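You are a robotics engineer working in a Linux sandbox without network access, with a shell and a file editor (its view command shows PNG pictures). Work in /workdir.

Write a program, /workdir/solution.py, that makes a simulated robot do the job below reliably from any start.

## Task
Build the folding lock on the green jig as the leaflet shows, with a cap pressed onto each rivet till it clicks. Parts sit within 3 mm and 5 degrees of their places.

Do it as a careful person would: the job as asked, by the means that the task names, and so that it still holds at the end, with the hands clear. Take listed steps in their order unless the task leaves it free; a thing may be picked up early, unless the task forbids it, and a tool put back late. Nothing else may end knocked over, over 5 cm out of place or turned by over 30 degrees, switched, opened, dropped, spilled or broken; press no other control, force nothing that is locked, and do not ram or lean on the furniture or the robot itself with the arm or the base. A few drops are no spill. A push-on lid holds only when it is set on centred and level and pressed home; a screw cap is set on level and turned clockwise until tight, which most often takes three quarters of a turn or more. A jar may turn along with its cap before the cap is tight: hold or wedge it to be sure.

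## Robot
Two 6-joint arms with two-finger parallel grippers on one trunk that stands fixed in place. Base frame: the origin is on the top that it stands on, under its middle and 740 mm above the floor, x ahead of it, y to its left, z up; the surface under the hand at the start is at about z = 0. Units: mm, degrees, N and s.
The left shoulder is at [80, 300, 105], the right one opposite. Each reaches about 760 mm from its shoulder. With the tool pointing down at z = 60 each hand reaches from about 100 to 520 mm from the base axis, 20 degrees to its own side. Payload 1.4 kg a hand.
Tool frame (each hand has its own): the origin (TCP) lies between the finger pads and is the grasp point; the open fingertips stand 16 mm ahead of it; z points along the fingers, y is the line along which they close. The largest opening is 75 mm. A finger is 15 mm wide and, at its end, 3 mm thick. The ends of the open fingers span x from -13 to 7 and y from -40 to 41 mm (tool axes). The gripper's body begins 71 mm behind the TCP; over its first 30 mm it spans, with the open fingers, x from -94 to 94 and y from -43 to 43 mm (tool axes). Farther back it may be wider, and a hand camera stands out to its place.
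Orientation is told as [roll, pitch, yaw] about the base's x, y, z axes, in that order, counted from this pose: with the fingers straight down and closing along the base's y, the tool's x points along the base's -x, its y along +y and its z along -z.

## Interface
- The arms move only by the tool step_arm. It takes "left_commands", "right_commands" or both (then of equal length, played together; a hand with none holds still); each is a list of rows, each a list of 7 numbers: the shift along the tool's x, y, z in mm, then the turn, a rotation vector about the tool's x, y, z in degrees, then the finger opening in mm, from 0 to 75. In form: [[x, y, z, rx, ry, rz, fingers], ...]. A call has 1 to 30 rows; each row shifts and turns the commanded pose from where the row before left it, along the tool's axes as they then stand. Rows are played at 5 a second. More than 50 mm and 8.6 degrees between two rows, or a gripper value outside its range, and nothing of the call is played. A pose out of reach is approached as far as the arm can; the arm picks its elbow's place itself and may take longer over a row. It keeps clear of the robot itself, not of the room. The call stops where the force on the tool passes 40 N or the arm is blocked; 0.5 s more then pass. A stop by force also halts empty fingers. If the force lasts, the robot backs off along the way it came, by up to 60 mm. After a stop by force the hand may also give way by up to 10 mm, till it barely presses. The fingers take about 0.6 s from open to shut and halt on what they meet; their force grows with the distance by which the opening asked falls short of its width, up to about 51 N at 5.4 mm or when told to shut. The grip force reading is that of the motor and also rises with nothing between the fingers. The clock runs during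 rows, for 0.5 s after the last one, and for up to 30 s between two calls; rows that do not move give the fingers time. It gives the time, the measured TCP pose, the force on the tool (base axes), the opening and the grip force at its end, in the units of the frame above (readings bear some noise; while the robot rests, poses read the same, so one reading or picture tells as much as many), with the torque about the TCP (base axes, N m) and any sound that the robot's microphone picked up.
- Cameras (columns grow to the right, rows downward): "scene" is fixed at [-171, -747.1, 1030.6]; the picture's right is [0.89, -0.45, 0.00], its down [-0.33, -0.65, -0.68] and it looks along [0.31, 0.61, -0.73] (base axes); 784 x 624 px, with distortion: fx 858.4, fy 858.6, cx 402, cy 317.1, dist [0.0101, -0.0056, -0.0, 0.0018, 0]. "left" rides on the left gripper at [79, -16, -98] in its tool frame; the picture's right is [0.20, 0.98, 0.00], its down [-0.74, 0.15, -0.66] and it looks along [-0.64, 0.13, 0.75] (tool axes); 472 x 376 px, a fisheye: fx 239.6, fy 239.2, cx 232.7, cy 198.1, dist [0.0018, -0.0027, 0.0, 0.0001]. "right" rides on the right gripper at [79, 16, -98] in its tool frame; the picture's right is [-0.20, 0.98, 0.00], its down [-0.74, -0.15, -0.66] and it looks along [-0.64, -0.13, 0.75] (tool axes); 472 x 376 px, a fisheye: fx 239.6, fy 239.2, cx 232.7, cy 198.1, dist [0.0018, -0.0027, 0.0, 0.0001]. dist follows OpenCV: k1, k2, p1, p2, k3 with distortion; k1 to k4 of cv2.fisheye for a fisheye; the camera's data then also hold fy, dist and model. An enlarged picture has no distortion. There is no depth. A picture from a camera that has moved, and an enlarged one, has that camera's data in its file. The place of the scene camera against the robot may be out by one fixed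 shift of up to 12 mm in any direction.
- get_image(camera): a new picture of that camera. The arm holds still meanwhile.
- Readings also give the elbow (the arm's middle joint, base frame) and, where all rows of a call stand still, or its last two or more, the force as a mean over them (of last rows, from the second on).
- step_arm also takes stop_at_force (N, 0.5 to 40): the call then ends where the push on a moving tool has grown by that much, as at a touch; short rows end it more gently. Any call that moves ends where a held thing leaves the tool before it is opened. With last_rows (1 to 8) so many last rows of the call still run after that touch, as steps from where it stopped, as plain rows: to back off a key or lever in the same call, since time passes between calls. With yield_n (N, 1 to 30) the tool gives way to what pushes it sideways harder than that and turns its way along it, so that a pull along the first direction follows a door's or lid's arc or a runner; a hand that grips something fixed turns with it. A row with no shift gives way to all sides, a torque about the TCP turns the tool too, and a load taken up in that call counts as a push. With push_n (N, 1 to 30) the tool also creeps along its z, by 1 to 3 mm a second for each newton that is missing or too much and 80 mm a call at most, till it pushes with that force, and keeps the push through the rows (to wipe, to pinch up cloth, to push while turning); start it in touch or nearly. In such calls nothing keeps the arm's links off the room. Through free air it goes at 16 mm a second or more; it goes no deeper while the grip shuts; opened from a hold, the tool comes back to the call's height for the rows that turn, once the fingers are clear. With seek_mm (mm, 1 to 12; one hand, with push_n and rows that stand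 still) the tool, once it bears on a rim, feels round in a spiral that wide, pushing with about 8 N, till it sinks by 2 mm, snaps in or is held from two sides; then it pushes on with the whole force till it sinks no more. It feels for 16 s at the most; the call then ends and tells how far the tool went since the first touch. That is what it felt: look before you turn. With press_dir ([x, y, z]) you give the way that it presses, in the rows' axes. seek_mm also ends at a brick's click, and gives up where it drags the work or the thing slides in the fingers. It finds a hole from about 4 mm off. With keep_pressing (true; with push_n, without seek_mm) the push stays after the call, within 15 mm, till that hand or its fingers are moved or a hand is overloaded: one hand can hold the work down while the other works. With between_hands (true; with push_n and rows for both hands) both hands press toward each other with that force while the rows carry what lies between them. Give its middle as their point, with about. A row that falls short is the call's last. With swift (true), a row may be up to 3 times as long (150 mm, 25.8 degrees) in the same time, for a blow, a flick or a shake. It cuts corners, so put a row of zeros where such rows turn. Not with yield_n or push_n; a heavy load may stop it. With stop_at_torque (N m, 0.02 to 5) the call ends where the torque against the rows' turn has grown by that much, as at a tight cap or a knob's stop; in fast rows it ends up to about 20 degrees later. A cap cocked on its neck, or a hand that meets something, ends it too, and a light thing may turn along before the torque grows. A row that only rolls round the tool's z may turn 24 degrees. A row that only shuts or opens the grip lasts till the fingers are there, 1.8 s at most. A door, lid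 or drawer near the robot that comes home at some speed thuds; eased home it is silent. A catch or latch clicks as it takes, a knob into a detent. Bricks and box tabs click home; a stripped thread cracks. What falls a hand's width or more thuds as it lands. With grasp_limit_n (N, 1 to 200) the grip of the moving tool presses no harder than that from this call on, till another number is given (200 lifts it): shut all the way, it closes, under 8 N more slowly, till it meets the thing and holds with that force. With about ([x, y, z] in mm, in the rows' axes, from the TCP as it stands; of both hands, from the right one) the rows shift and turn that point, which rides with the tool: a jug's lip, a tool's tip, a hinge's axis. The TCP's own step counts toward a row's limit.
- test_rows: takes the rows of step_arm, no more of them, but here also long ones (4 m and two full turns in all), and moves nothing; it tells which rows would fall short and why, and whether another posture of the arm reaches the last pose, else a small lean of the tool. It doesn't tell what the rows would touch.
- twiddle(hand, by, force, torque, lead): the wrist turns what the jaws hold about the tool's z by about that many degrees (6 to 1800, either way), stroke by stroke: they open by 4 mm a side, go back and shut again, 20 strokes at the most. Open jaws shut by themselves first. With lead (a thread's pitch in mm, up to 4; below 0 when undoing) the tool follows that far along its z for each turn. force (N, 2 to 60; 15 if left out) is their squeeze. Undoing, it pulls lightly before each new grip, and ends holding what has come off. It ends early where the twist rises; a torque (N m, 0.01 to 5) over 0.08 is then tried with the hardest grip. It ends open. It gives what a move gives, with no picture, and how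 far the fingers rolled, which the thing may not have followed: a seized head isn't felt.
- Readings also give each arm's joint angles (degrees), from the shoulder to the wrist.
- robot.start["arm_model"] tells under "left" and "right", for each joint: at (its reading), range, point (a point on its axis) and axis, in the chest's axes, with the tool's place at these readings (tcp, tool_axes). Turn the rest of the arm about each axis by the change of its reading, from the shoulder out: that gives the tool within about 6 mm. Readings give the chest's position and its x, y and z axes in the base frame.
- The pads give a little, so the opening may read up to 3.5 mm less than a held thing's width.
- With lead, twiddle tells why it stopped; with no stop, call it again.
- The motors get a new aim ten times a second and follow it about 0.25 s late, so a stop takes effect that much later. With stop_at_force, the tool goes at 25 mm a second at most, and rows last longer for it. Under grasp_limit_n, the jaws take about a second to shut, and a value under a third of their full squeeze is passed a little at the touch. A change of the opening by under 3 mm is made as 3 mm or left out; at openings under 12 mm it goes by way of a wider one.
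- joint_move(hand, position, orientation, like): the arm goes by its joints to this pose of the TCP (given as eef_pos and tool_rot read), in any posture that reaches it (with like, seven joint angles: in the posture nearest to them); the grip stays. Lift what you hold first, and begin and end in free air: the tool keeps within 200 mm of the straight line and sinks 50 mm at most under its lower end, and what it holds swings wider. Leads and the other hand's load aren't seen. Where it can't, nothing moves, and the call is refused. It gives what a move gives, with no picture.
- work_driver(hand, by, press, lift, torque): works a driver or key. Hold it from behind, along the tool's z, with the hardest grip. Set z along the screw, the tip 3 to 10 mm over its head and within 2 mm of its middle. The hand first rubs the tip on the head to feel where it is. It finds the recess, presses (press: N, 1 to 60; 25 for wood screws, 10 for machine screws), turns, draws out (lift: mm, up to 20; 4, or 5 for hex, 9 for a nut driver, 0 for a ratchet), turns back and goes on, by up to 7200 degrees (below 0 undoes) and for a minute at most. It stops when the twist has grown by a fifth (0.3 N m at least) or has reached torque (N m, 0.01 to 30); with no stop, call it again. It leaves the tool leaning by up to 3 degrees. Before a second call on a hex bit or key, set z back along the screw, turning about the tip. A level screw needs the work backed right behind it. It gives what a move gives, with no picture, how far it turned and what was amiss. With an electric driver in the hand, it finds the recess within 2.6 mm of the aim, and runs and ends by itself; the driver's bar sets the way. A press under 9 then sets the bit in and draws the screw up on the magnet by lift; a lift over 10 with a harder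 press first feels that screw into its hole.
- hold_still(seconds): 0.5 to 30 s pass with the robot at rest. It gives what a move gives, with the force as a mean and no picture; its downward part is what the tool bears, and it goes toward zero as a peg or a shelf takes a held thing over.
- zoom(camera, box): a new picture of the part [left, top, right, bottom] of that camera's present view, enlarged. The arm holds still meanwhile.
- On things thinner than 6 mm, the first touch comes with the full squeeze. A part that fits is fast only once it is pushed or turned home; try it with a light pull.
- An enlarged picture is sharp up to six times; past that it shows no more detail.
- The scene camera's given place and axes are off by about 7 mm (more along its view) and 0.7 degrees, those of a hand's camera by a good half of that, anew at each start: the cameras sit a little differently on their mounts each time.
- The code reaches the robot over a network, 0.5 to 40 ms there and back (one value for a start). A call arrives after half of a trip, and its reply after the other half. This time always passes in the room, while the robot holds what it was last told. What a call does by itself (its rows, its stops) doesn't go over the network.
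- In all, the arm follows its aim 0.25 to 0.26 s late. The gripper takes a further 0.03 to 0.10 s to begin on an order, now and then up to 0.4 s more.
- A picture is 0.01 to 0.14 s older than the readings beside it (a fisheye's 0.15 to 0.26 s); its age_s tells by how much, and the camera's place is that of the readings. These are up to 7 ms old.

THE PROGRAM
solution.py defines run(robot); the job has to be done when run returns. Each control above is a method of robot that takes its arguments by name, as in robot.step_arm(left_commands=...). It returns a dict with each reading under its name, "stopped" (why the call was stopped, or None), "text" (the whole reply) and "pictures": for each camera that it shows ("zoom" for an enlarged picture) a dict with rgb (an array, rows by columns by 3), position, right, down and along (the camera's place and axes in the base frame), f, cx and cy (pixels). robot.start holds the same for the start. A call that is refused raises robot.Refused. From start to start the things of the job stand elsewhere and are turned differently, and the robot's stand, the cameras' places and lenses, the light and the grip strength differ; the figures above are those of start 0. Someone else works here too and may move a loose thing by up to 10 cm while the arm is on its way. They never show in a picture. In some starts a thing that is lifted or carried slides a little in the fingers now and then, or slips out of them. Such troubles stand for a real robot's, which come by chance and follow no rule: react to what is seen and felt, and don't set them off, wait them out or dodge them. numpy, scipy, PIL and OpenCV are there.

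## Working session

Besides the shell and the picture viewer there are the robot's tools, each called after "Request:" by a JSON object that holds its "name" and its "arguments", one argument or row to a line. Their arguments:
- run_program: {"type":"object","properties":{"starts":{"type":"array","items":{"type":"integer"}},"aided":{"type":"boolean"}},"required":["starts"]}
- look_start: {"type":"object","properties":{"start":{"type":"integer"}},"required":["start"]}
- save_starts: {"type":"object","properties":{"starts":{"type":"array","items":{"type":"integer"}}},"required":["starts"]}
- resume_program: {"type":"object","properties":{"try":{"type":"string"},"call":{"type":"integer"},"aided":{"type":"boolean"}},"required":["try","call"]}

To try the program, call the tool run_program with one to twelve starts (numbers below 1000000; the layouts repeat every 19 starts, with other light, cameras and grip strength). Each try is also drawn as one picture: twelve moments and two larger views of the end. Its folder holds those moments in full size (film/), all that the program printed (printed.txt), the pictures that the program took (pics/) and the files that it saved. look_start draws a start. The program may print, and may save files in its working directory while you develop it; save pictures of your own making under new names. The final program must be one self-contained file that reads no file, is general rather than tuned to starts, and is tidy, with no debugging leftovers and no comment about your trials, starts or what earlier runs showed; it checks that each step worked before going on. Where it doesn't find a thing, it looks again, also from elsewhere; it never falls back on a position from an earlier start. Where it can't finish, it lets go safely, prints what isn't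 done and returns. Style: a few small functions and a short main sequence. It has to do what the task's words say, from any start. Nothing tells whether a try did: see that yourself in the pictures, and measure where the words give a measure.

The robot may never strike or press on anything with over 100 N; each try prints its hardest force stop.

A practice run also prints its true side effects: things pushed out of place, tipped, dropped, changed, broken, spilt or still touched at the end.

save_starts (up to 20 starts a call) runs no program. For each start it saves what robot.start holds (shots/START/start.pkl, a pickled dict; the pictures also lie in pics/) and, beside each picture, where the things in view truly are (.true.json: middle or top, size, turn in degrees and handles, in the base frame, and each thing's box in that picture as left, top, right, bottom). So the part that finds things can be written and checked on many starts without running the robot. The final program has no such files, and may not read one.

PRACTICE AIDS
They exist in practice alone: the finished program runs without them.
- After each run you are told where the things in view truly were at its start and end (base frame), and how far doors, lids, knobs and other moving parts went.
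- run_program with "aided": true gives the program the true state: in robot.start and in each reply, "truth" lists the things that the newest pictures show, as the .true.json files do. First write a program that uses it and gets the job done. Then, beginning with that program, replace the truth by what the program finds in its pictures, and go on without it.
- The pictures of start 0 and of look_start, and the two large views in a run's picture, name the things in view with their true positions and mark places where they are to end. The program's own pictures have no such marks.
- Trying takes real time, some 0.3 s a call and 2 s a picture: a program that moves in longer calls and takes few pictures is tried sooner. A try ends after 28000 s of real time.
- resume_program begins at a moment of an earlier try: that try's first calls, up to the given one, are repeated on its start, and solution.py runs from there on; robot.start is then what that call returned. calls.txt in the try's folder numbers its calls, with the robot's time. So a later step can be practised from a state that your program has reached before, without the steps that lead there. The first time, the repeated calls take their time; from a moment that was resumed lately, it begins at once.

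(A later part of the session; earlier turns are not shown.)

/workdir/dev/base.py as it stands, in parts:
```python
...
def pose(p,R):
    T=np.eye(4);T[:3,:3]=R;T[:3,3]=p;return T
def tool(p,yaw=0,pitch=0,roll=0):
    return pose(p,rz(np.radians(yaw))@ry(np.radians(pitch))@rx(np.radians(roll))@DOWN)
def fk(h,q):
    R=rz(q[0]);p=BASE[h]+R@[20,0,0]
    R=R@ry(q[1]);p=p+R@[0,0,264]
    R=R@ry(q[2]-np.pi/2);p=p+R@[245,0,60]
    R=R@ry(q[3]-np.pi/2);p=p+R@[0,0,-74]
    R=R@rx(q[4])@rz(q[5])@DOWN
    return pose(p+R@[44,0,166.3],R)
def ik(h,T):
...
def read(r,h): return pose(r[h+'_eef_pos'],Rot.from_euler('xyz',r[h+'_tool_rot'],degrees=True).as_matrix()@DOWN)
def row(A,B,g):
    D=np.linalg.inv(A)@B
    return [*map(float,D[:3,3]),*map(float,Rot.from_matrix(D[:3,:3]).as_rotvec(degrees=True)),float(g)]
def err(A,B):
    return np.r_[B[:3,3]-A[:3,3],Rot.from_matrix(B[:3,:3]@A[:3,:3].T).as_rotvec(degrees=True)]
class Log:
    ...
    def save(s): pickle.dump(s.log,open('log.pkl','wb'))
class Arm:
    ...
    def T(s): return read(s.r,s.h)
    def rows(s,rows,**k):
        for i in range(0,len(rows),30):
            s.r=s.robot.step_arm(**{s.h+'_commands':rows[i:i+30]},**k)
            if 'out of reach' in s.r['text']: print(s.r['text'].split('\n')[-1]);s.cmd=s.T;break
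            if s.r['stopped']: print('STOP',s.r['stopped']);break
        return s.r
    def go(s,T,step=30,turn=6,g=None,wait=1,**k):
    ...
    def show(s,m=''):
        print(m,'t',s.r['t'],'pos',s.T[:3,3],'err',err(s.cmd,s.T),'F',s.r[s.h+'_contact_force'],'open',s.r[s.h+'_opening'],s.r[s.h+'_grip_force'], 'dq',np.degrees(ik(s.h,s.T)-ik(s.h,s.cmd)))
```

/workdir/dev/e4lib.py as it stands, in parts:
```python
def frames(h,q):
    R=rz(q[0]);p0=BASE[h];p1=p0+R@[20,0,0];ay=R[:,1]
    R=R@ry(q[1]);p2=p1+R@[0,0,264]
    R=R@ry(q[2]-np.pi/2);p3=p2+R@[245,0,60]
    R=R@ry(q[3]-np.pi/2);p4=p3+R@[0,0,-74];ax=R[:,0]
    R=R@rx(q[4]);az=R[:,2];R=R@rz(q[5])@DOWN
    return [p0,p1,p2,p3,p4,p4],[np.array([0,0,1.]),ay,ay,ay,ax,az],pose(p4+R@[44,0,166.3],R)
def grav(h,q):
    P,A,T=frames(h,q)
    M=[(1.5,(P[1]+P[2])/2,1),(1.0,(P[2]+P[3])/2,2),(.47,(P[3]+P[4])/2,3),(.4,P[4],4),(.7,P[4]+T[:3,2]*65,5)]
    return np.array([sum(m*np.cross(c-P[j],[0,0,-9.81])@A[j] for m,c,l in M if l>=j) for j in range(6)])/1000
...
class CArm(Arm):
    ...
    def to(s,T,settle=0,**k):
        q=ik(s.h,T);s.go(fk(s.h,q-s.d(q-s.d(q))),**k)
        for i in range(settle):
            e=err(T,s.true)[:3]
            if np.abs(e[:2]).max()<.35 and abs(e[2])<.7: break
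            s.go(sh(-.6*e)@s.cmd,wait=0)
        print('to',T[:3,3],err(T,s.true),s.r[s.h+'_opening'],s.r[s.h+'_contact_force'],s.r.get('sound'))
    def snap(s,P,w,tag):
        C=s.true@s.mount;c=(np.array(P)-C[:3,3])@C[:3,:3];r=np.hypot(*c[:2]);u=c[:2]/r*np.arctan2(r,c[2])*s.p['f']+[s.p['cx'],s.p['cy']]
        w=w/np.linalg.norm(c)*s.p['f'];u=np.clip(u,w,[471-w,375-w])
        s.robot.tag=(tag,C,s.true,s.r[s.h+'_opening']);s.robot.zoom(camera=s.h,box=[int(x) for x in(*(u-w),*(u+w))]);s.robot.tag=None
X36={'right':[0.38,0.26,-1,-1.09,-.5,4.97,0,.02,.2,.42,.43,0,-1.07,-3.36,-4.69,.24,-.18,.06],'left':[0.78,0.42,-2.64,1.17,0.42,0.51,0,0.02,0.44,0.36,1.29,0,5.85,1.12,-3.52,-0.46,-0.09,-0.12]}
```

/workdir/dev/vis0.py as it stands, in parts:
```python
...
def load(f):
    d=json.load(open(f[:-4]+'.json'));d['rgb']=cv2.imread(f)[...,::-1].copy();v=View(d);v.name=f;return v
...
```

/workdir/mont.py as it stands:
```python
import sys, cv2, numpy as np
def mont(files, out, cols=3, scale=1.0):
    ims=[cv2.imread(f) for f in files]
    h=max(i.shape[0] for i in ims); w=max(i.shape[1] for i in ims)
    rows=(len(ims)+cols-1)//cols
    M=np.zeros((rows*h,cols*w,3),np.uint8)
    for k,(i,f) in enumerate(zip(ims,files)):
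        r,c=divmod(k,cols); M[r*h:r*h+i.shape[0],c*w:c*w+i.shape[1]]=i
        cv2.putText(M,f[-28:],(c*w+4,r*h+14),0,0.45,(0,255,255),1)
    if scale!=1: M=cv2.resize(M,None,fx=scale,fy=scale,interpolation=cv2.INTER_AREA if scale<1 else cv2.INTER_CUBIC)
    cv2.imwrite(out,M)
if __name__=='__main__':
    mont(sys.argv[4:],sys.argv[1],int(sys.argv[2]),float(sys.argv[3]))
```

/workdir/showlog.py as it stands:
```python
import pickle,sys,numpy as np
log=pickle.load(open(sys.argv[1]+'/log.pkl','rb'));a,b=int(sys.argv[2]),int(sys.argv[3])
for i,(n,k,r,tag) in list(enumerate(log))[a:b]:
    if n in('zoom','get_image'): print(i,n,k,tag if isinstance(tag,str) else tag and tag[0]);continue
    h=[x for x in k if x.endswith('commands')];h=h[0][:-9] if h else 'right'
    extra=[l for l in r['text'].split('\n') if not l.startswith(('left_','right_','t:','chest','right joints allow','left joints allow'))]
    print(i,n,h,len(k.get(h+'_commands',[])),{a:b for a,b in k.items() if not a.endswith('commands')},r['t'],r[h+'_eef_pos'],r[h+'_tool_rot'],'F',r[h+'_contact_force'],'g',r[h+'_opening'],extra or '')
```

View /workdir/start0/pics/000_scene.png

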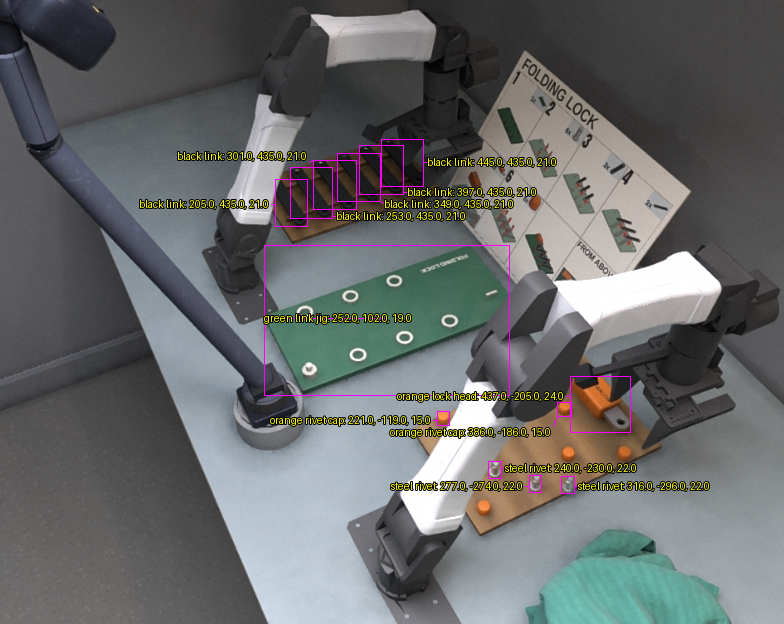

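View /workdir/tmp/m1.png

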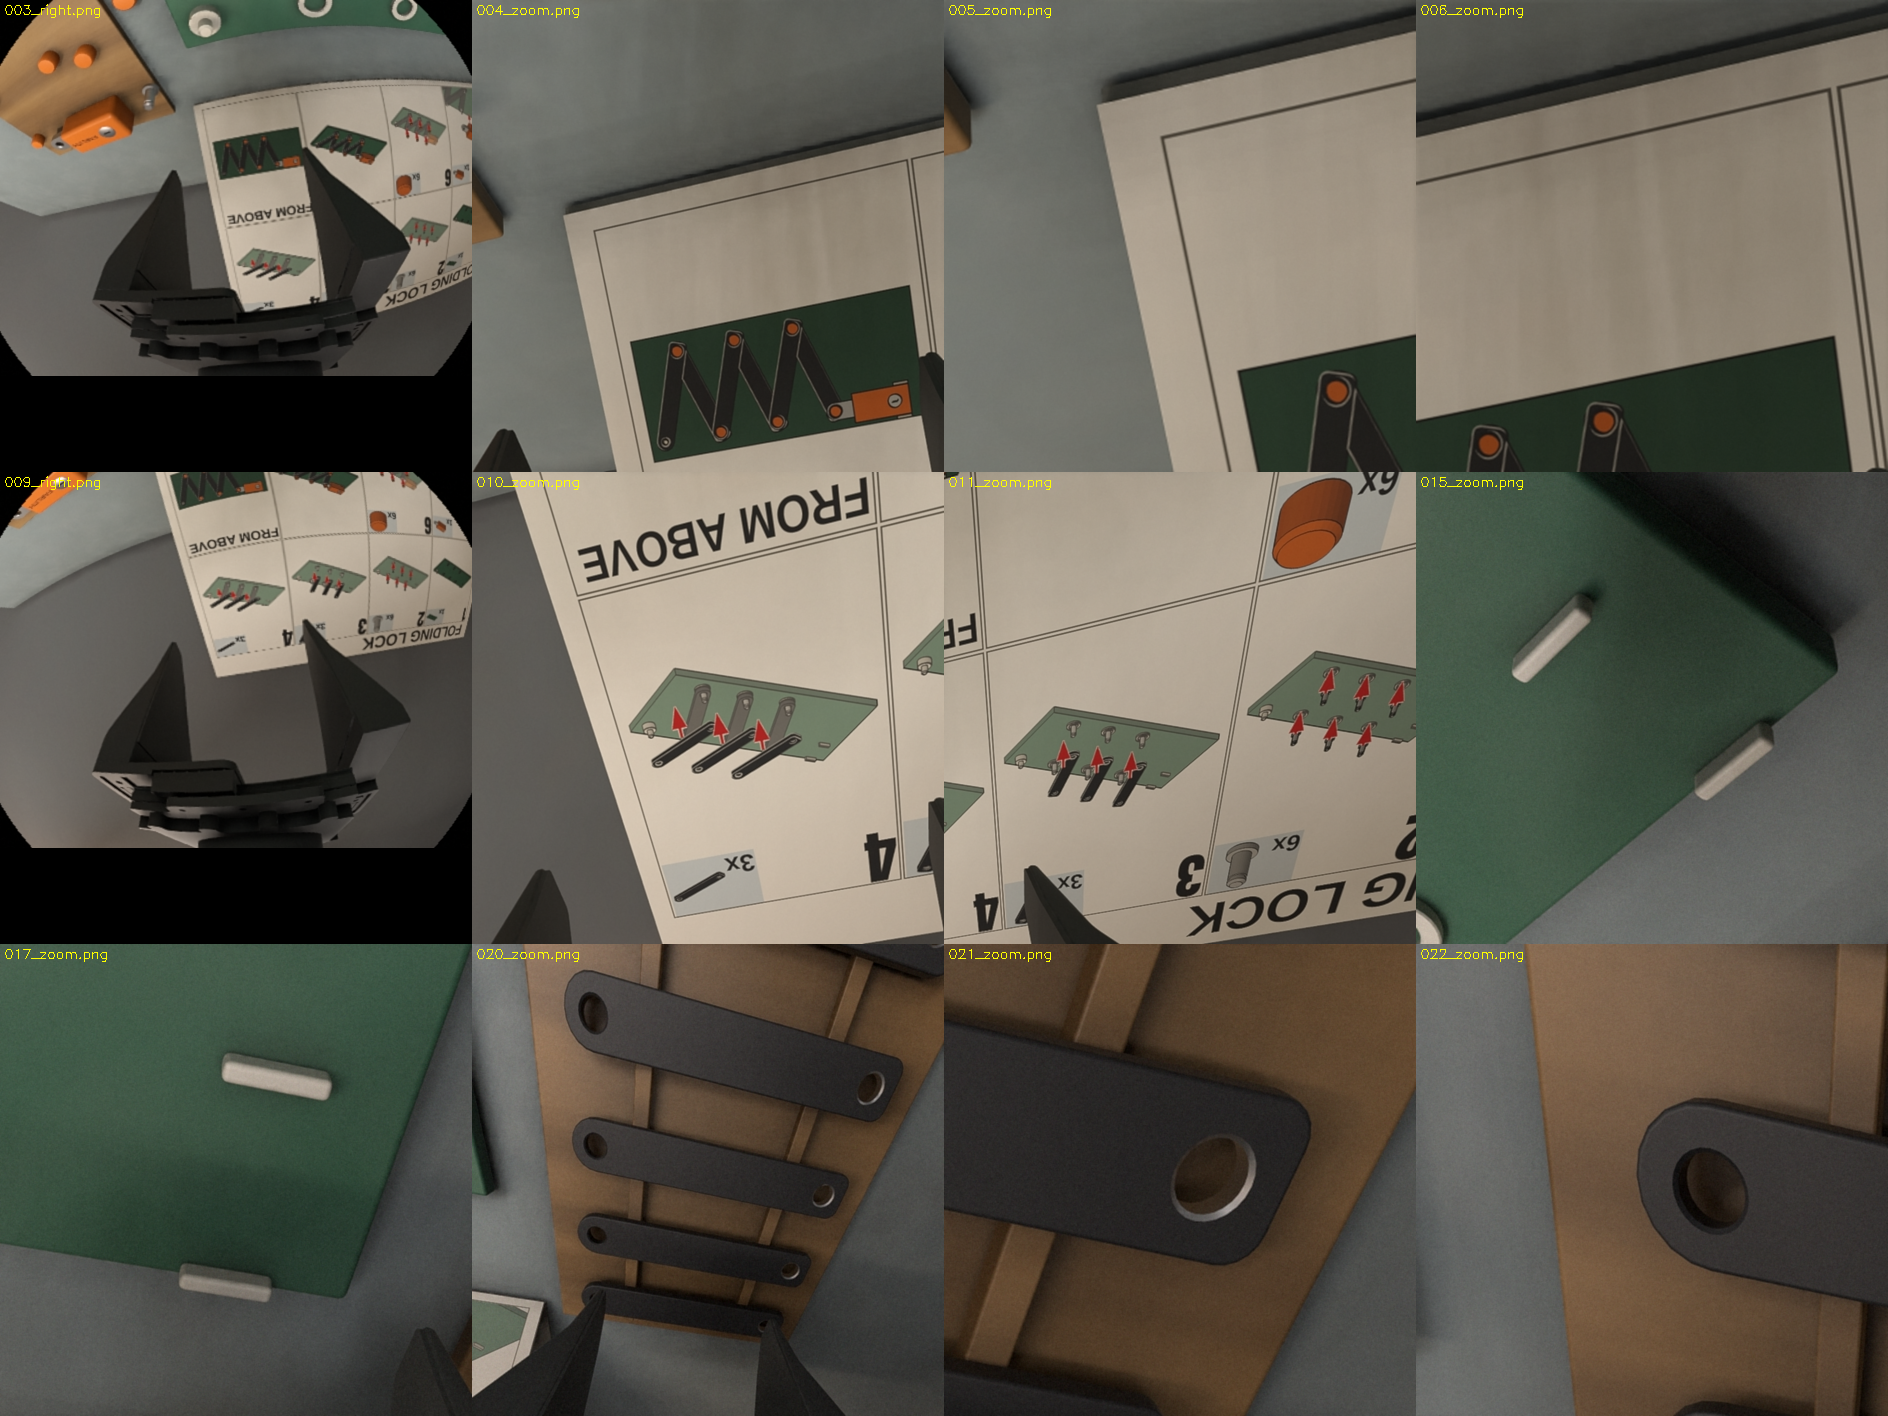

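```bash
cd /workdir && python mont.py tmp/m2.png 5 0.8 $(ls runs/009_start36/pics/*_zoom.png | head -20) && python mont.py tmp/m3.png 5 0.8 $(ls runs/009_start36/pics/*_zoom.png | tail -14) $(ls runs/008_start36/pics/*_zoom.png | head -6); cat dev/e4.py
```

```text
def run(robot):
    robot=Log(robot)
    A=CArm(robot,'right',X36['right']);B=CArm(robot,'left',X36['left'])
    J=pose([305,65,0],rz(-np.pi/2));ring=[(J@[-73.4+40.5*i,61.6 if i%2==0 else -59.82,12,1])[:3] for i in range(7)]
    up=np.array([0,0,1.])
    def txt(a): 
        for l in a.r['text'].split('\n'):
            if 'sound' in l or 'heard' in l or 'click' in l: print('   ',l)
    try:
        for src,dst,yaw in(((265,-215,7),ring[5],50),((271,-300,7),ring[4],40)):
            src=np.array(src,float)
            A.to(tool(src+80*up,20),g=25);A.to(tool(src+50*up,20),wait=2);A.snap(src+12*up,22,'rivet')
            A.to(tool(src+24*up,20),settle=4);A.snap(src+12*up,22,'around');A.go(A.cmd,g=0,wait=3);A.snap(src+12*up,22,'grip')
            A.to(tool(src+80*up,20));A.to(tool(dst+80*up,yaw));A.to(tool(dst+46*up,yaw),settle=4);A.snap(dst+16*up,30,'hover')
            A.to(tool(dst+29*up,yaw),settle=4);A.snap(dst+6*up,22,'near')
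            A.to(tool(dst+16*up,yaw),step=3);A.snap(dst+6*up,22,'down');txt(A)
            A.go(A.cmd@sh([0,0,-5]));A.go(A.cmd,g=25,wait=3);A.to(tool(dst+60*up,yaw));A.snap(dst+6*up,22,'left')
        A.to(tool(ring[6]+60*up,30));A.snap(ring[6]+10*up,25,'post')
        A.to(tool((380,-250,110),10),g=60);h=np.array([433,-250,9.])
        A.to(tool(h+80*up,90),wait=2);A.snap(h+[0,-10,15],70,'head');A.to(tool(h+80*up,0),wait=2);A.snap(h+[0,-10,15],70,'head')
        A.to(tool((270,-330,110),0));A.to(tool((190,-350,100),-100,10));A.to(tool((160,-375,60),-110,10),wait=2);A.snap((147,-353,5),22,'lying');A.to(tool((190,-350,100),-100,10));A.to(tool((270,-330,110),0))
        l=np.array([301,385,15.])
        B.to(tool(l+90*up,-40),g=38);B.to(tool(l+60*up,-90),wait=2);B.snap(l,80,'link');B.snap(l+[0,64,4],22,'hole');B.snap(l+[0,-64,4],22,'hole')
        B.to(tool(l+16*up,-90),settle=4);B.go(B.cmd,g=0,wait=3);B.snap(l,80,'lgrip');B.to(tool(l+90*up,-90))
        g=(J@[-164,62,12,1])[:3];B.to(tool(g+[-50,50,80],-60),wait=2);B.snap(g,45,'guide')
        m=(ring[4]+ring[5])/2+3*up;yaw=np.degrees(np.arctan2(*(ring[4]-ring[5])[1::-1]))
        B.to(tool(m+80*up,yaw));B.to(tool(m+45*up,yaw),settle=4);B.snap(m+15*up,90,'lhover')
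        B.to(tool(m+8*up,yaw),step=3);B.snap(m,90,'ldown');B.snap(ring[5]+10*up,22,'ldown');txt(B)
        B.go(B.cmd@sh([0,0,-5]));B.go(B.cmd,g=38,wait=3);B.to(tool(m+80*up,yaw));B.snap(m,90,'lleft');B.to(tool((330,250,120),-20))
        src=np.array([234,-172,7.]);dst=ring[5]+17*up
        A.to(tool(src+80*up,40),g=34);A.to(tool(src+45*up,40),wait=2);A.snap(src+6*up,22,'cap')
        A.to(tool(src+19*up,40),settle=4);A.go(A.cmd,g=0,wait=3);A.snap(src+6*up,22,'cgrip')
        A.to(tool(src+80*up,40));A.to(tool(dst+80*up,50));A.to(tool(dst+40*up,50),settle=4);A.snap(dst+12*up,30,'chover')
        A.to(tool(dst+16*up,50),step=3);A.snap(dst+6*up,22,'cdown');txt(A)
        for d in(10,10,10,10,10):
            A.go(A.cmd@sh([0,0,d]),step=3);print(A.true[:3,3],A.r['right_contact_force']);txt(A)
        A.snap(dst+6*up,22,'cpress');print(list(A.r))
        A.to(tool(dst+14*up,50));A.go(A.cmd,g=34,wait=3);A.to(tool(dst+50*up,50));A.snap(dst+6*up,22,'cleft')
    finally: robot.save()
```

View /workdir/tmp/m2.png

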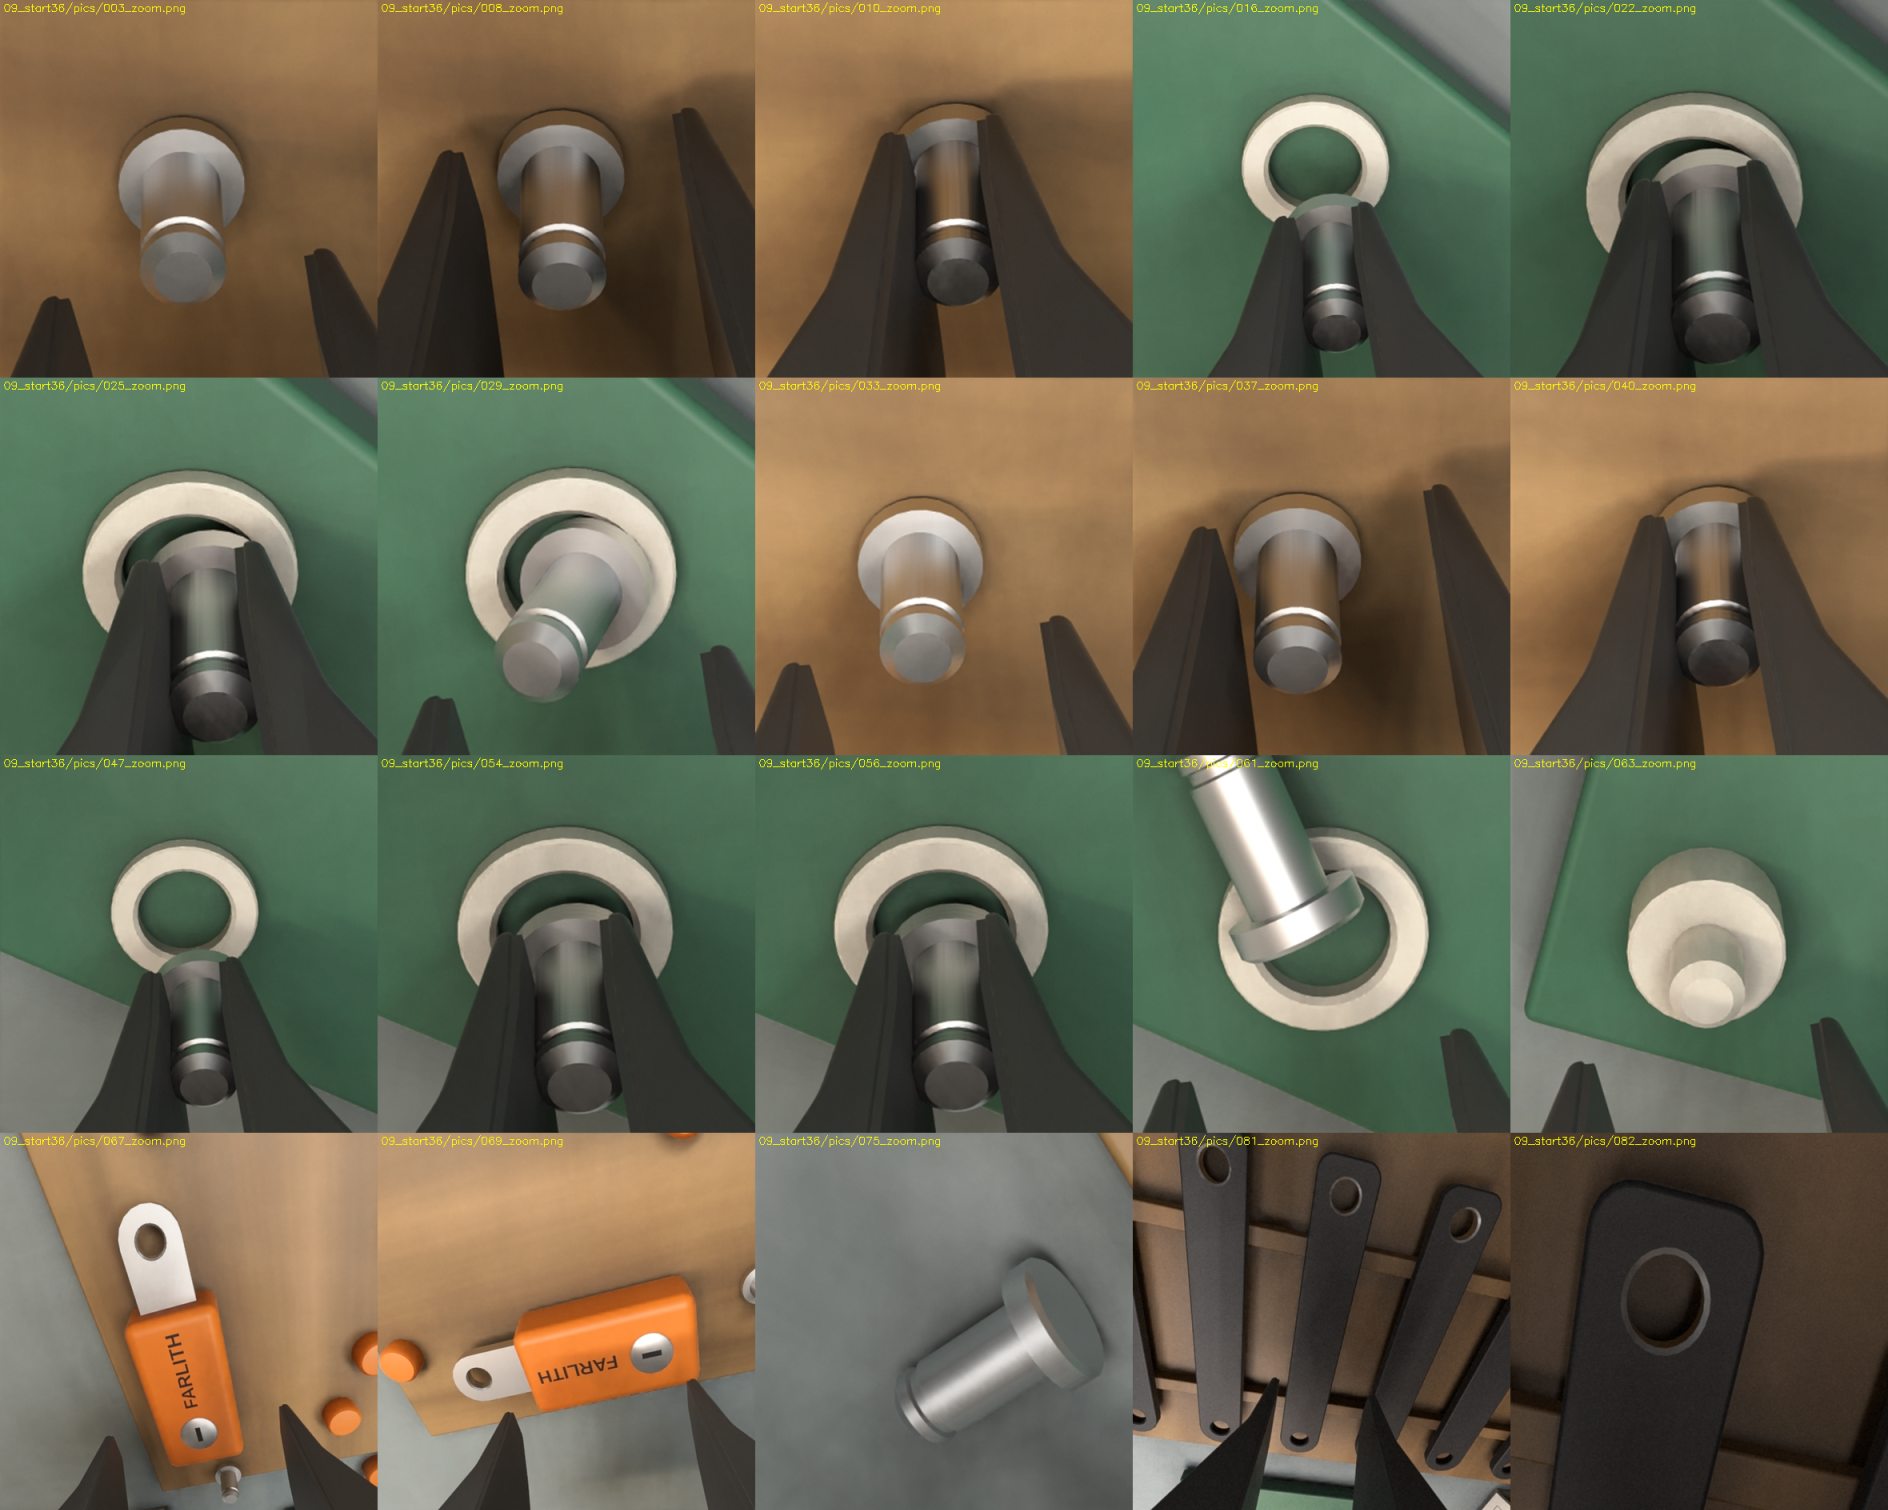

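View /workdir/tmp/m3.png

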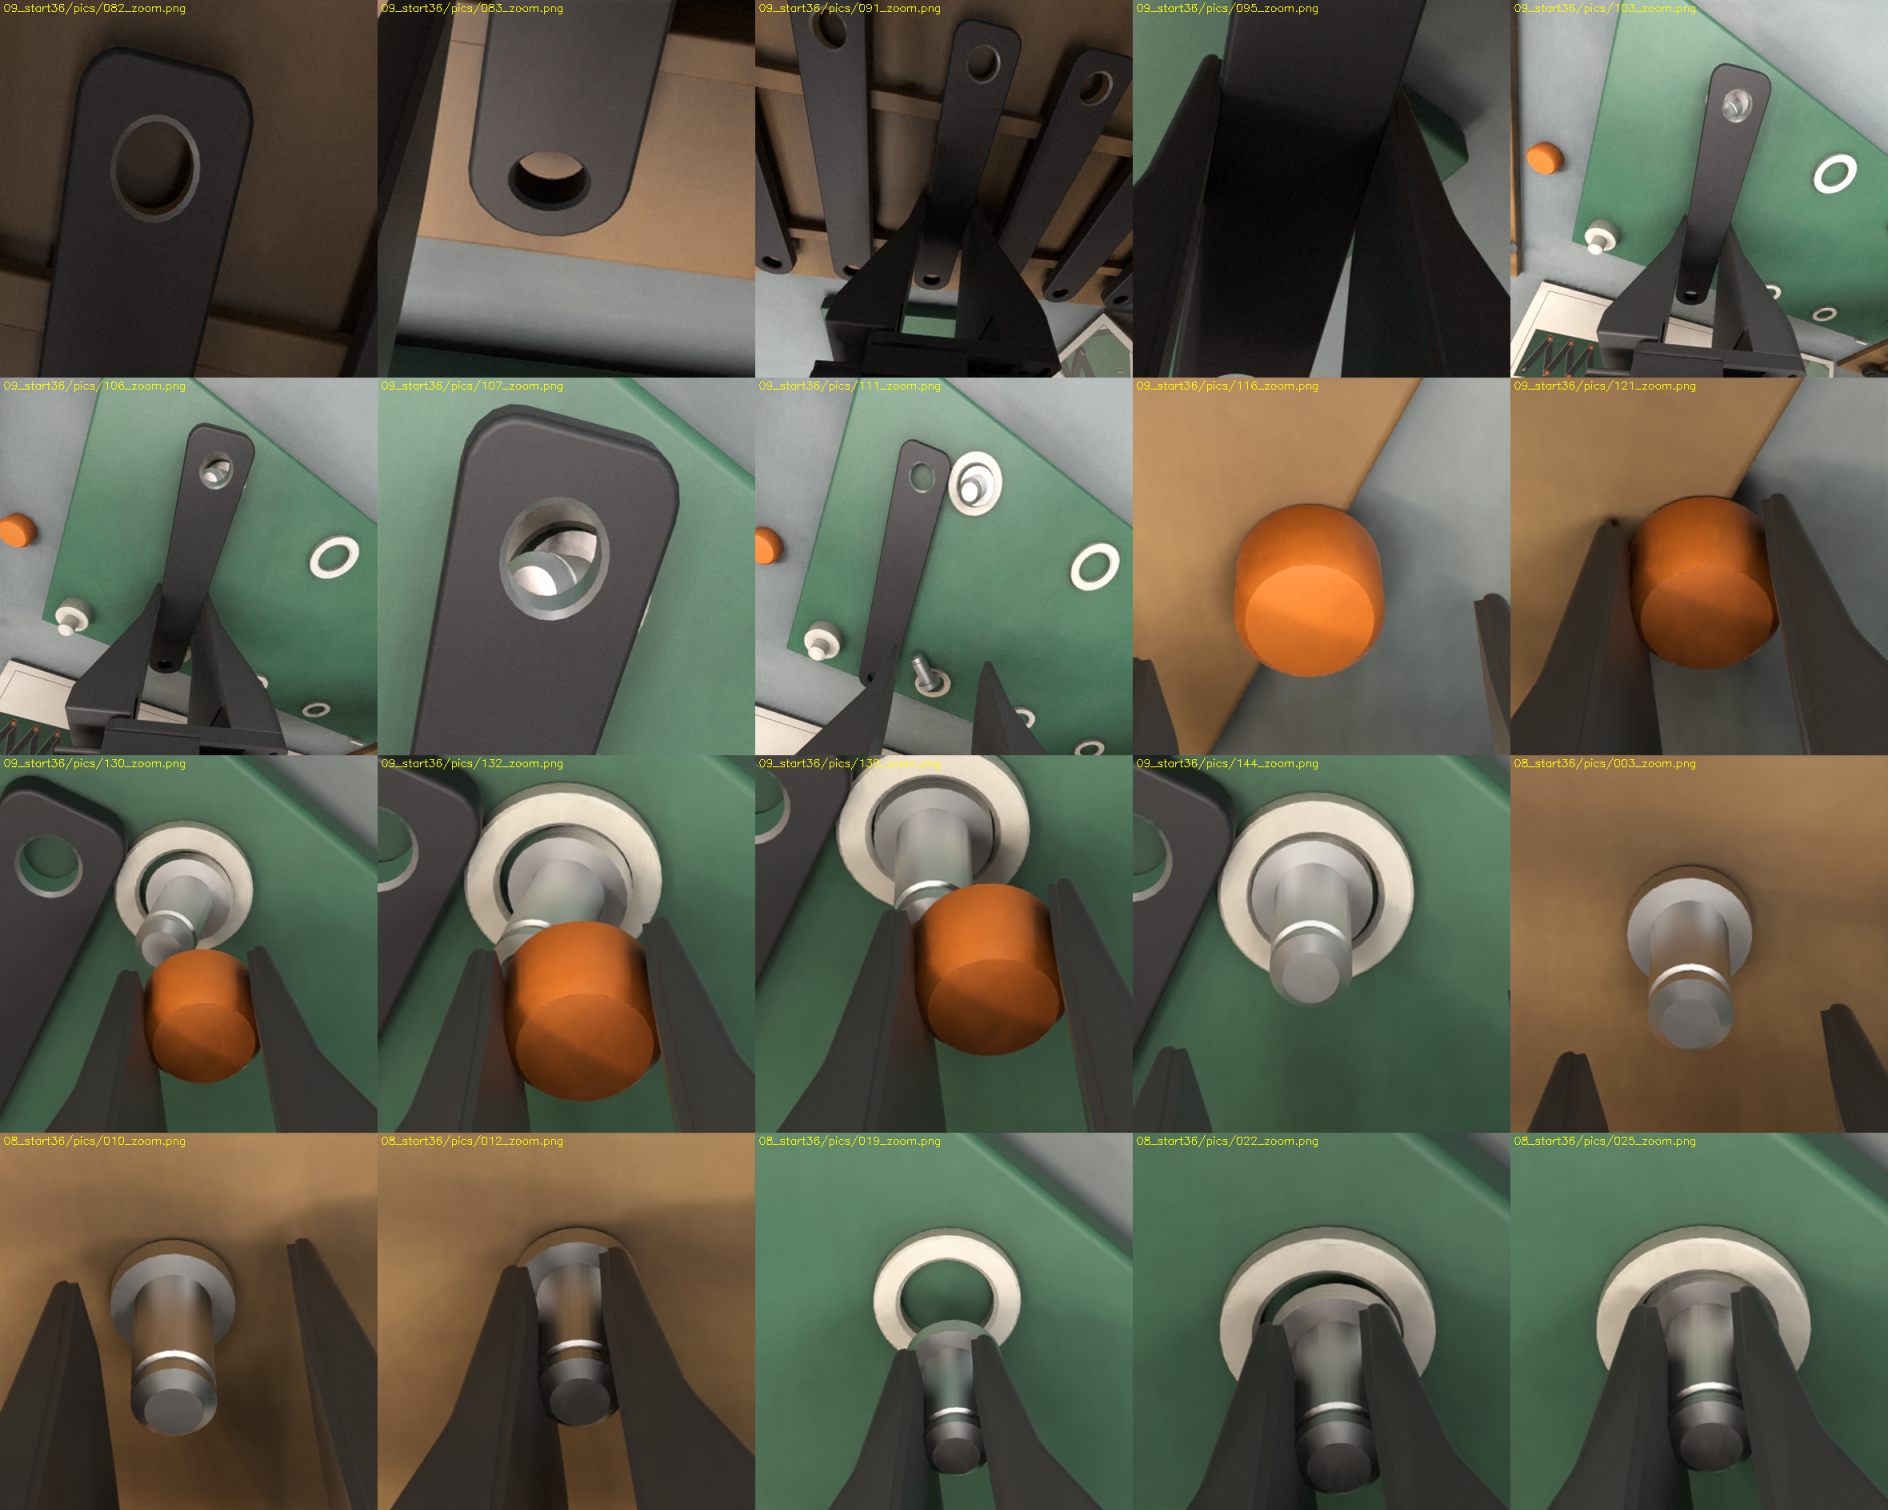

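```bash
cd /workdir && python showlog.py runs/009_start36 126 145 | cut -c1-260; python - <<'E'
import pickle,sys
sys.path.insert(0,'dev')
exec(open('dev/base.py').read());exec(open('dev/e4lib.py').read())
import glob
for run in ['runs/009_start36','runs/006_start28','runs/004_start17']:
    log=pickle.load(open(run+'/log.pkl','rb'))
    for h in('right','left'):
        cmd=read(log[0][2],h);D=[];TT=[];G=[]
        for n,k,r,tag in log[1:]:
            if n!='step_arm' or h+'_commands' not in k: continue
            for w in k[h+'_commands']: cmd=cmd@pose(w[:3],Rot.from_rotvec(w[3:6],degrees=True).as_matrix())
            if r['stopped'] or 'out of reach' in r['text']: break
            q=ik(h,read(r,h));qc=ik(h,cmd);P,A,T=frames(h,q)
            F=np.array(r[h+'_contact_force']);M=np.array(r[h+'_moment'])
            tau=np.array([a@(np.cross((T[:3,3]-p)/1000,F)+M) for p,a in zip(P,A)])
            D.append(q-qc);TT.append(tau);G.append(grav(h,q))
        D=np.array(D);TT=np.array(TT);G=np.array(G)
        if len(D)<10: continue
        print(run,h,len(D),'dq std deg',np.degrees(D.std(0)),'mean',np.degrees(D.mean(0)))
        for j in range(6):
            X=np.c_[D[:,j],np.ones(len(D)),G[:,j]];c=np.linalg.lstsq(X,TT[:,j],rcond=None)[0];print('   ',j,c,'res',np.std(X@c-TT[:,j]).round(3),'tau sd',TT[:,j].std().round(3))
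E
```

```text
runs/009_start36 right 69 dq std deg [0.24 1.3  1.01 1.57 0.24 0.31] mean [-0.06 -0.36 -0.34  0.48  0.11  0.02]
    0 [11.63  0.03  0.  ] res 0.175 tau sd 0.181
    1 [76.13 -0.   -0.03] res 0.64 tau sd 1.847
    2 [80.01  0.54 -0.13] res 0.7 tau sd 1.579
    3 [ 5.02 -0.02  0.58] res 0.446 tau sd 0.47
    4 [15.02 -0.01 -0.36] res 0.108 tau sd 0.125
    5 [ 4.68 -0.01 -0.  ] res 0.046 tau sd 0.052
runs/009_start36 left 21 dq std deg [0.14 0.8  0.68 0.71 0.64 0.17] mean [-0.07 -0.25  0.08 -0.03 -0.15 -0.02]
    0 [20.57  0.05  0.  ] res 0.242 tau sd 0.248
    1 [58.84 -0.04  0.04] res 0.741 tau sd 1.085
    2 [55.63 -8.51  1.7 ] res 0.713 tau sd 0.926
    3 [-12.66  -0.4   13.3 ] res 0.44 tau sd 0.457
    4 [-310.45    2.35 -713.9 ] res 0.116 tau sd 0.143
    5 [ 0.58 -0.01 -0.  ] res 0.074 tau sd 0.074
runs/006_start28 right 32 dq std deg [0.13 0.35 0.45 0.27 0.21 0.21] mean [ 0.08 -0.03  0.13 -0.04  0.01 -0.04]
    0 [11.4   0.01  0.  ] res 0.208 tau sd 0.21
    1 [-9.4  -0.16  0.02] res 0.418 tau sd 0.424
    2 [21.92  7.51 -1.42] res 0.851 tau sd 0.911
    3 [ 3.66  0.1  -0.56] res 0.691 tau sd 0.7
    4 [-7.81  0.02  0.63] res 0.076 tau sd 0.085
    5 [-2.73 -0.01  0.  ] res 0.095 tau sd 0.096
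runs/006_start28 left 29 dq std deg [0.18 0.24 0.23 0.21 0.16 0.23] mean [ 0.   -0.07  0.05  0.02 -0.04  0.03]
    0 [3.27 0.04 0.  ] res 0.216 tau sd 0.216
    1 [-7.01 -0.27  0.04] res 0.277 tau sd 0.284
    2 [116.54  -3.76   0.67] res 0.572 tau sd 0.731
    3 [-74.96  -0.13   0.32] res 0.414 tau sd 0.494
    4 [-6.73  0.   -0.36] res 0.106 tau sd 0.114
    5 [-1.32  0.    0.  ] res 0.084 tau sd 0.084
runs/004_start17 right 67 dq std deg [0.11 0.23 0.27 0.17 0.08 0.13] mean [ 0.02  0.13 -0.05  0.08  0.01 -0.04]
    0 [23.96  0.    0.  ] res 0.185 tau sd 0.191
    1 [-8.44 -1.02  0.12] res 0.301 tau sd 0.316
    2 [49.44 17.01 -3.35] res 0.71 tau sd 0.783
    3 [-34.22  -0.08  -1.78] res 0.551 tau sd 0.582
    4 [-3.65  0.01  1.48] res 0.099 tau sd 0.099
    5 [ 5.3 -0.  -0. ] res 0.041 tau sd 0.043
runs/004_start17 left 10 dq std deg [0.16 0.35 0.34 0.24 0.16 0.18] mean [-0.12  0.08 -0.04 -0.04  0.11  0.09]
    0 [37.17  0.14  0.  ] res 0.141 tau sd 0.174
    1 [-49.56   0.37  -0.02] res 0.147 tau sd 0.331
    2 [138.81  13.46  -2.57] res 0.567 tau sd 1.003
    3 [-91.56   0.2   -1.24] res 0.713 tau sd 0.822
    4 [-14.85   0.06   5.13] res 0.072 tau sd 0.087
    5 [-0.91 -0.03  0.  ] res 0.055 tau sd 0.055
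```

```bash
cd /workdir && python mont.py tmp/m1.png 5 0.5 $(for i in $(seq 0 19); do echo shots/$i/pics/000_scene.png; done); python - <<'E'
import pickle
r=pickle.load(open('/workdir/runs/009_start36/log.pkl','rb'))
print(r[5][2]['text'])
E
```

```text
t: 4.9
left_eef_pos: [397.3, 296.5, 113.3]
left_tool_rot: [-0.3, 1.2, -0.1]
left_contact_force: [-0.2, -0.3, -0.4]
left_moment: [-0.02, 0.01, -0.02]
left_opening: 75.0
left_grip_force: 0.0
left_joint angles: [0.4, 25.7, 0.0, 75.8, 79.7, 89.7, 0.4]
left_elbow: [193.9, 298.9, 343.1]
right_eef_pos: [259.8, -213.6, 33.2]
right_tool_rot: [0.4, 0.5, 14.6]
right_contact_force: [0.3, -1.3, 2.0]
right_moment: [-0.04, 0.0, 0.03]
right_opening: 25.2
right_grip_force: 0.1
right_joint angles: [21.6, 2.1, 0.0, 123.9, 54.4, 89.6, 7.0]
right_elbow: [88.1, -288.9, 369.0]
right joints allow a turn about the tool's z of: [120.0, -130.0]
chest position: [0.1, -0.1, 105.1]
chest axes: [[1.0, 0.0, 0.0], [0.0, 1.0, 0.0], [0.0, 0.0, 1.0]]
```

View /workdir/tmp/m1.png

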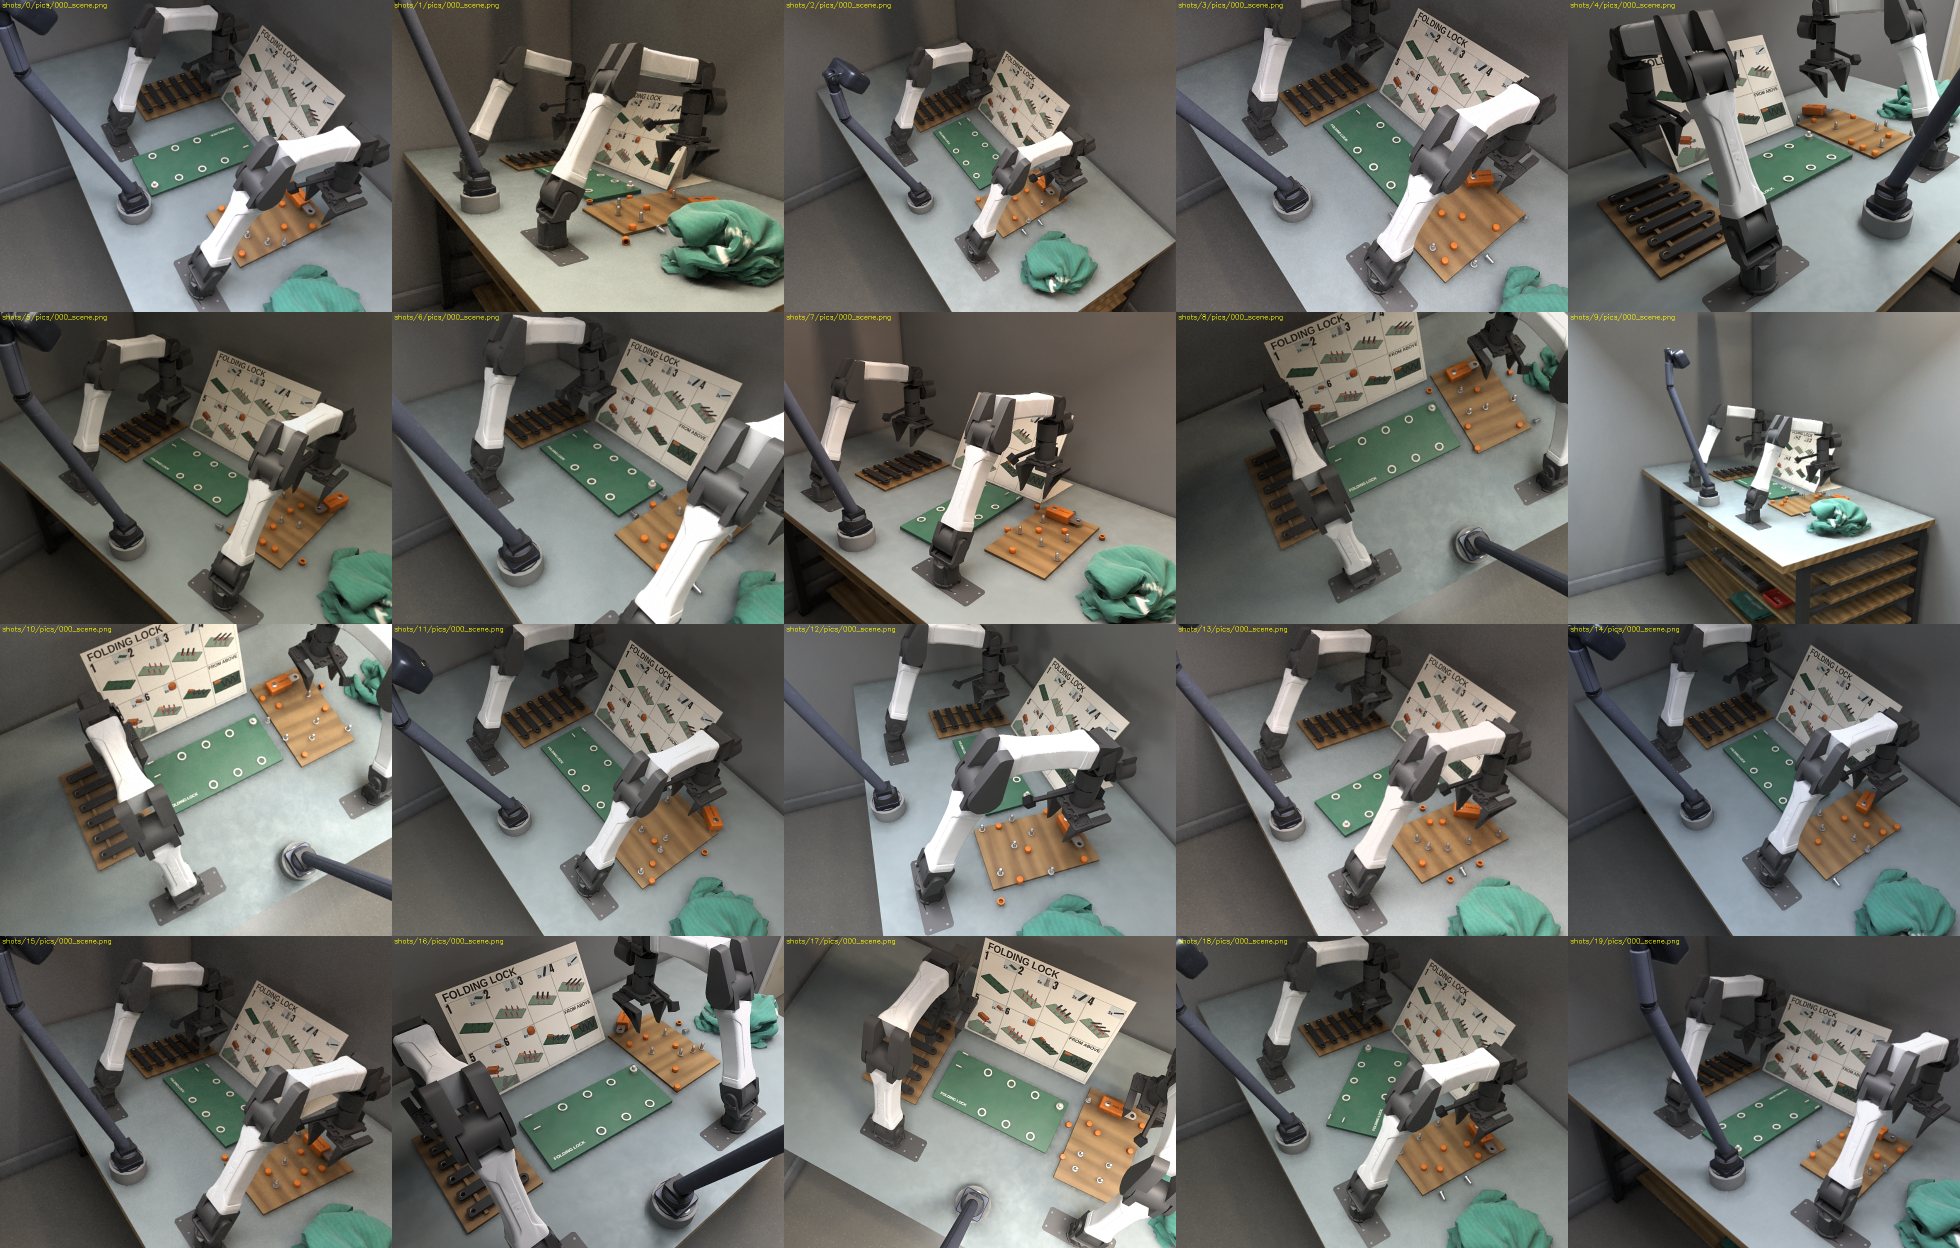

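```bash
cd /workdir && cat > dev/e6.py <<'E'
def run(robot):
    robot=Log(robot)
    A=CArm(robot,'right',X36['right']);B=CArm(robot,'left',X36['left'])
    def lp(y,s): return np.array([440+s*.5,y,s*.87])
    rng=np.random.default_rng(0)
    try:
        # leaflet
        A.to(tool((400,-150,130),0,-20));A.to(tool((400,-100,130),0,-30),wait=2)
        A.snap(lp(-95,92),26,'above');A.snap(lp(-70,92),26,'above')
        A.to(tool((330,-250,130),0,0))
        # friction
        B.to(tool((300,200,90),-20));q0=ik('left',B.cmd);robot.tag='fr'
        for d in [0,.1,.2,.3,.4,.5,.6,.8,1,.9,.8,.7,.6,.5,.4,.3,.2,.1,0,-.2,-.4,-.6,-.4,-.2,0,.2,.4,0,-.4,0,.4,1,0,-1,0,2,0,-2,0]:
            B.go(fk('left',q0+np.radians(d)),wait=0)
            print('fr',d,np.degrees(ik('left',B.T)-q0))
        robot.hold_still(seconds=3);B.go(B.cmd);print('creep',np.degrees(ik('left',B.T)-q0))
        for amp in((1,-.7,.5,-.3,.15,0),(-1,.7,-.5,.3,-.15,0),(.8,.8,-.6,-.6,.4,.4,-.2,-.2,0),(-.8,-.8,.6,.6,-.4,-.4,.2,.2,0)):
            P=[B.cmd]+[fk('left',q0+np.radians(d)) for d in amp];B.rows([row(a,b,75) for a,b in zip(P,P[1:])]);B.cmd=P[-1]
            print('anneal',amp[0],np.degrees(ik('left',B.T)-q0))
        robot.tag=None
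        # fingers
        B.to(tool((200,90,40),-70))
        for g in(75,50,25,10,0):
            B.go(B.cmd,g=g,wait=3);robot.tag=('fingers',B.r['left_opening']);robot.zoom(camera='left',box=[148,130,328,310]);
            if g<30: robot.zoom(camera='left',box=[198,150,278,230])
        robot.tag=None
        # press
        B.to(tool((190,30,45),-70),g=0);B.to(tool((190,30,16),-70),step=5);B.show('touch')
        q0=ik('left',B.T);P,Ax,T=frames('left',q0);tip=(T@[0,0,16,1])[:3];K=np.array([80,80,80,20,10,10.])
        for F in(3,6,10,15,20,25,30,15,0):
            tau=np.array([a@np.cross((tip-p)/1000,[0,0,-F]) for p,a in zip(P,Ax)])
            B.go(fk('left',q0+tau/K),step=4);q=ik('left',B.T)
            Pq,Aq,Tq=frames('left',q);Fm=np.array(B.r['left_contact_force']);M=np.array(B.r['left_moment'])
            print('F',F,Fm,'tau',tau,'taum',np.array([a@(np.cross((Tq[:3,3]-p)/1000,Fm)+M) for p,a in zip(Pq,Aq)]),'defl',np.degrees(ik('left',B.cmd)-q),'moved',err(T,B.T))
            if F in(3,30): robot.tag=('press',F);robot.get_image(camera='left');robot.tag=None
        B.to(tool((200,90,80),-70));B.to(tool((330,300,120),0))
        # self clearance
        A.to(tool((330,-300,120),0))
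        for yaw,pitch,roll in((0,0,0),(45,0,0),(90,0,0),(-90,0,0),(0,30,0),(0,-30,0),(90,0,20),(90,0,-20)):
            P=[A.cmd,tool((330,-300,25),yaw,pitch,roll)]+[tool((x,-300,25),yaw,pitch,roll) for x in range(290,100,-8)]
            r=robot.test_rows(right_commands=[row(a,b,40) for a,b in zip(P,P[1:])]);print(yaw,pitch,roll,[k for k in r if k not in('text',)][:8],r['text'][:700])
    finally: robot.save()
E
cat dev/base.py dev/e4lib.py dev/e6.py > solution.py
```

```text
(no output)
```

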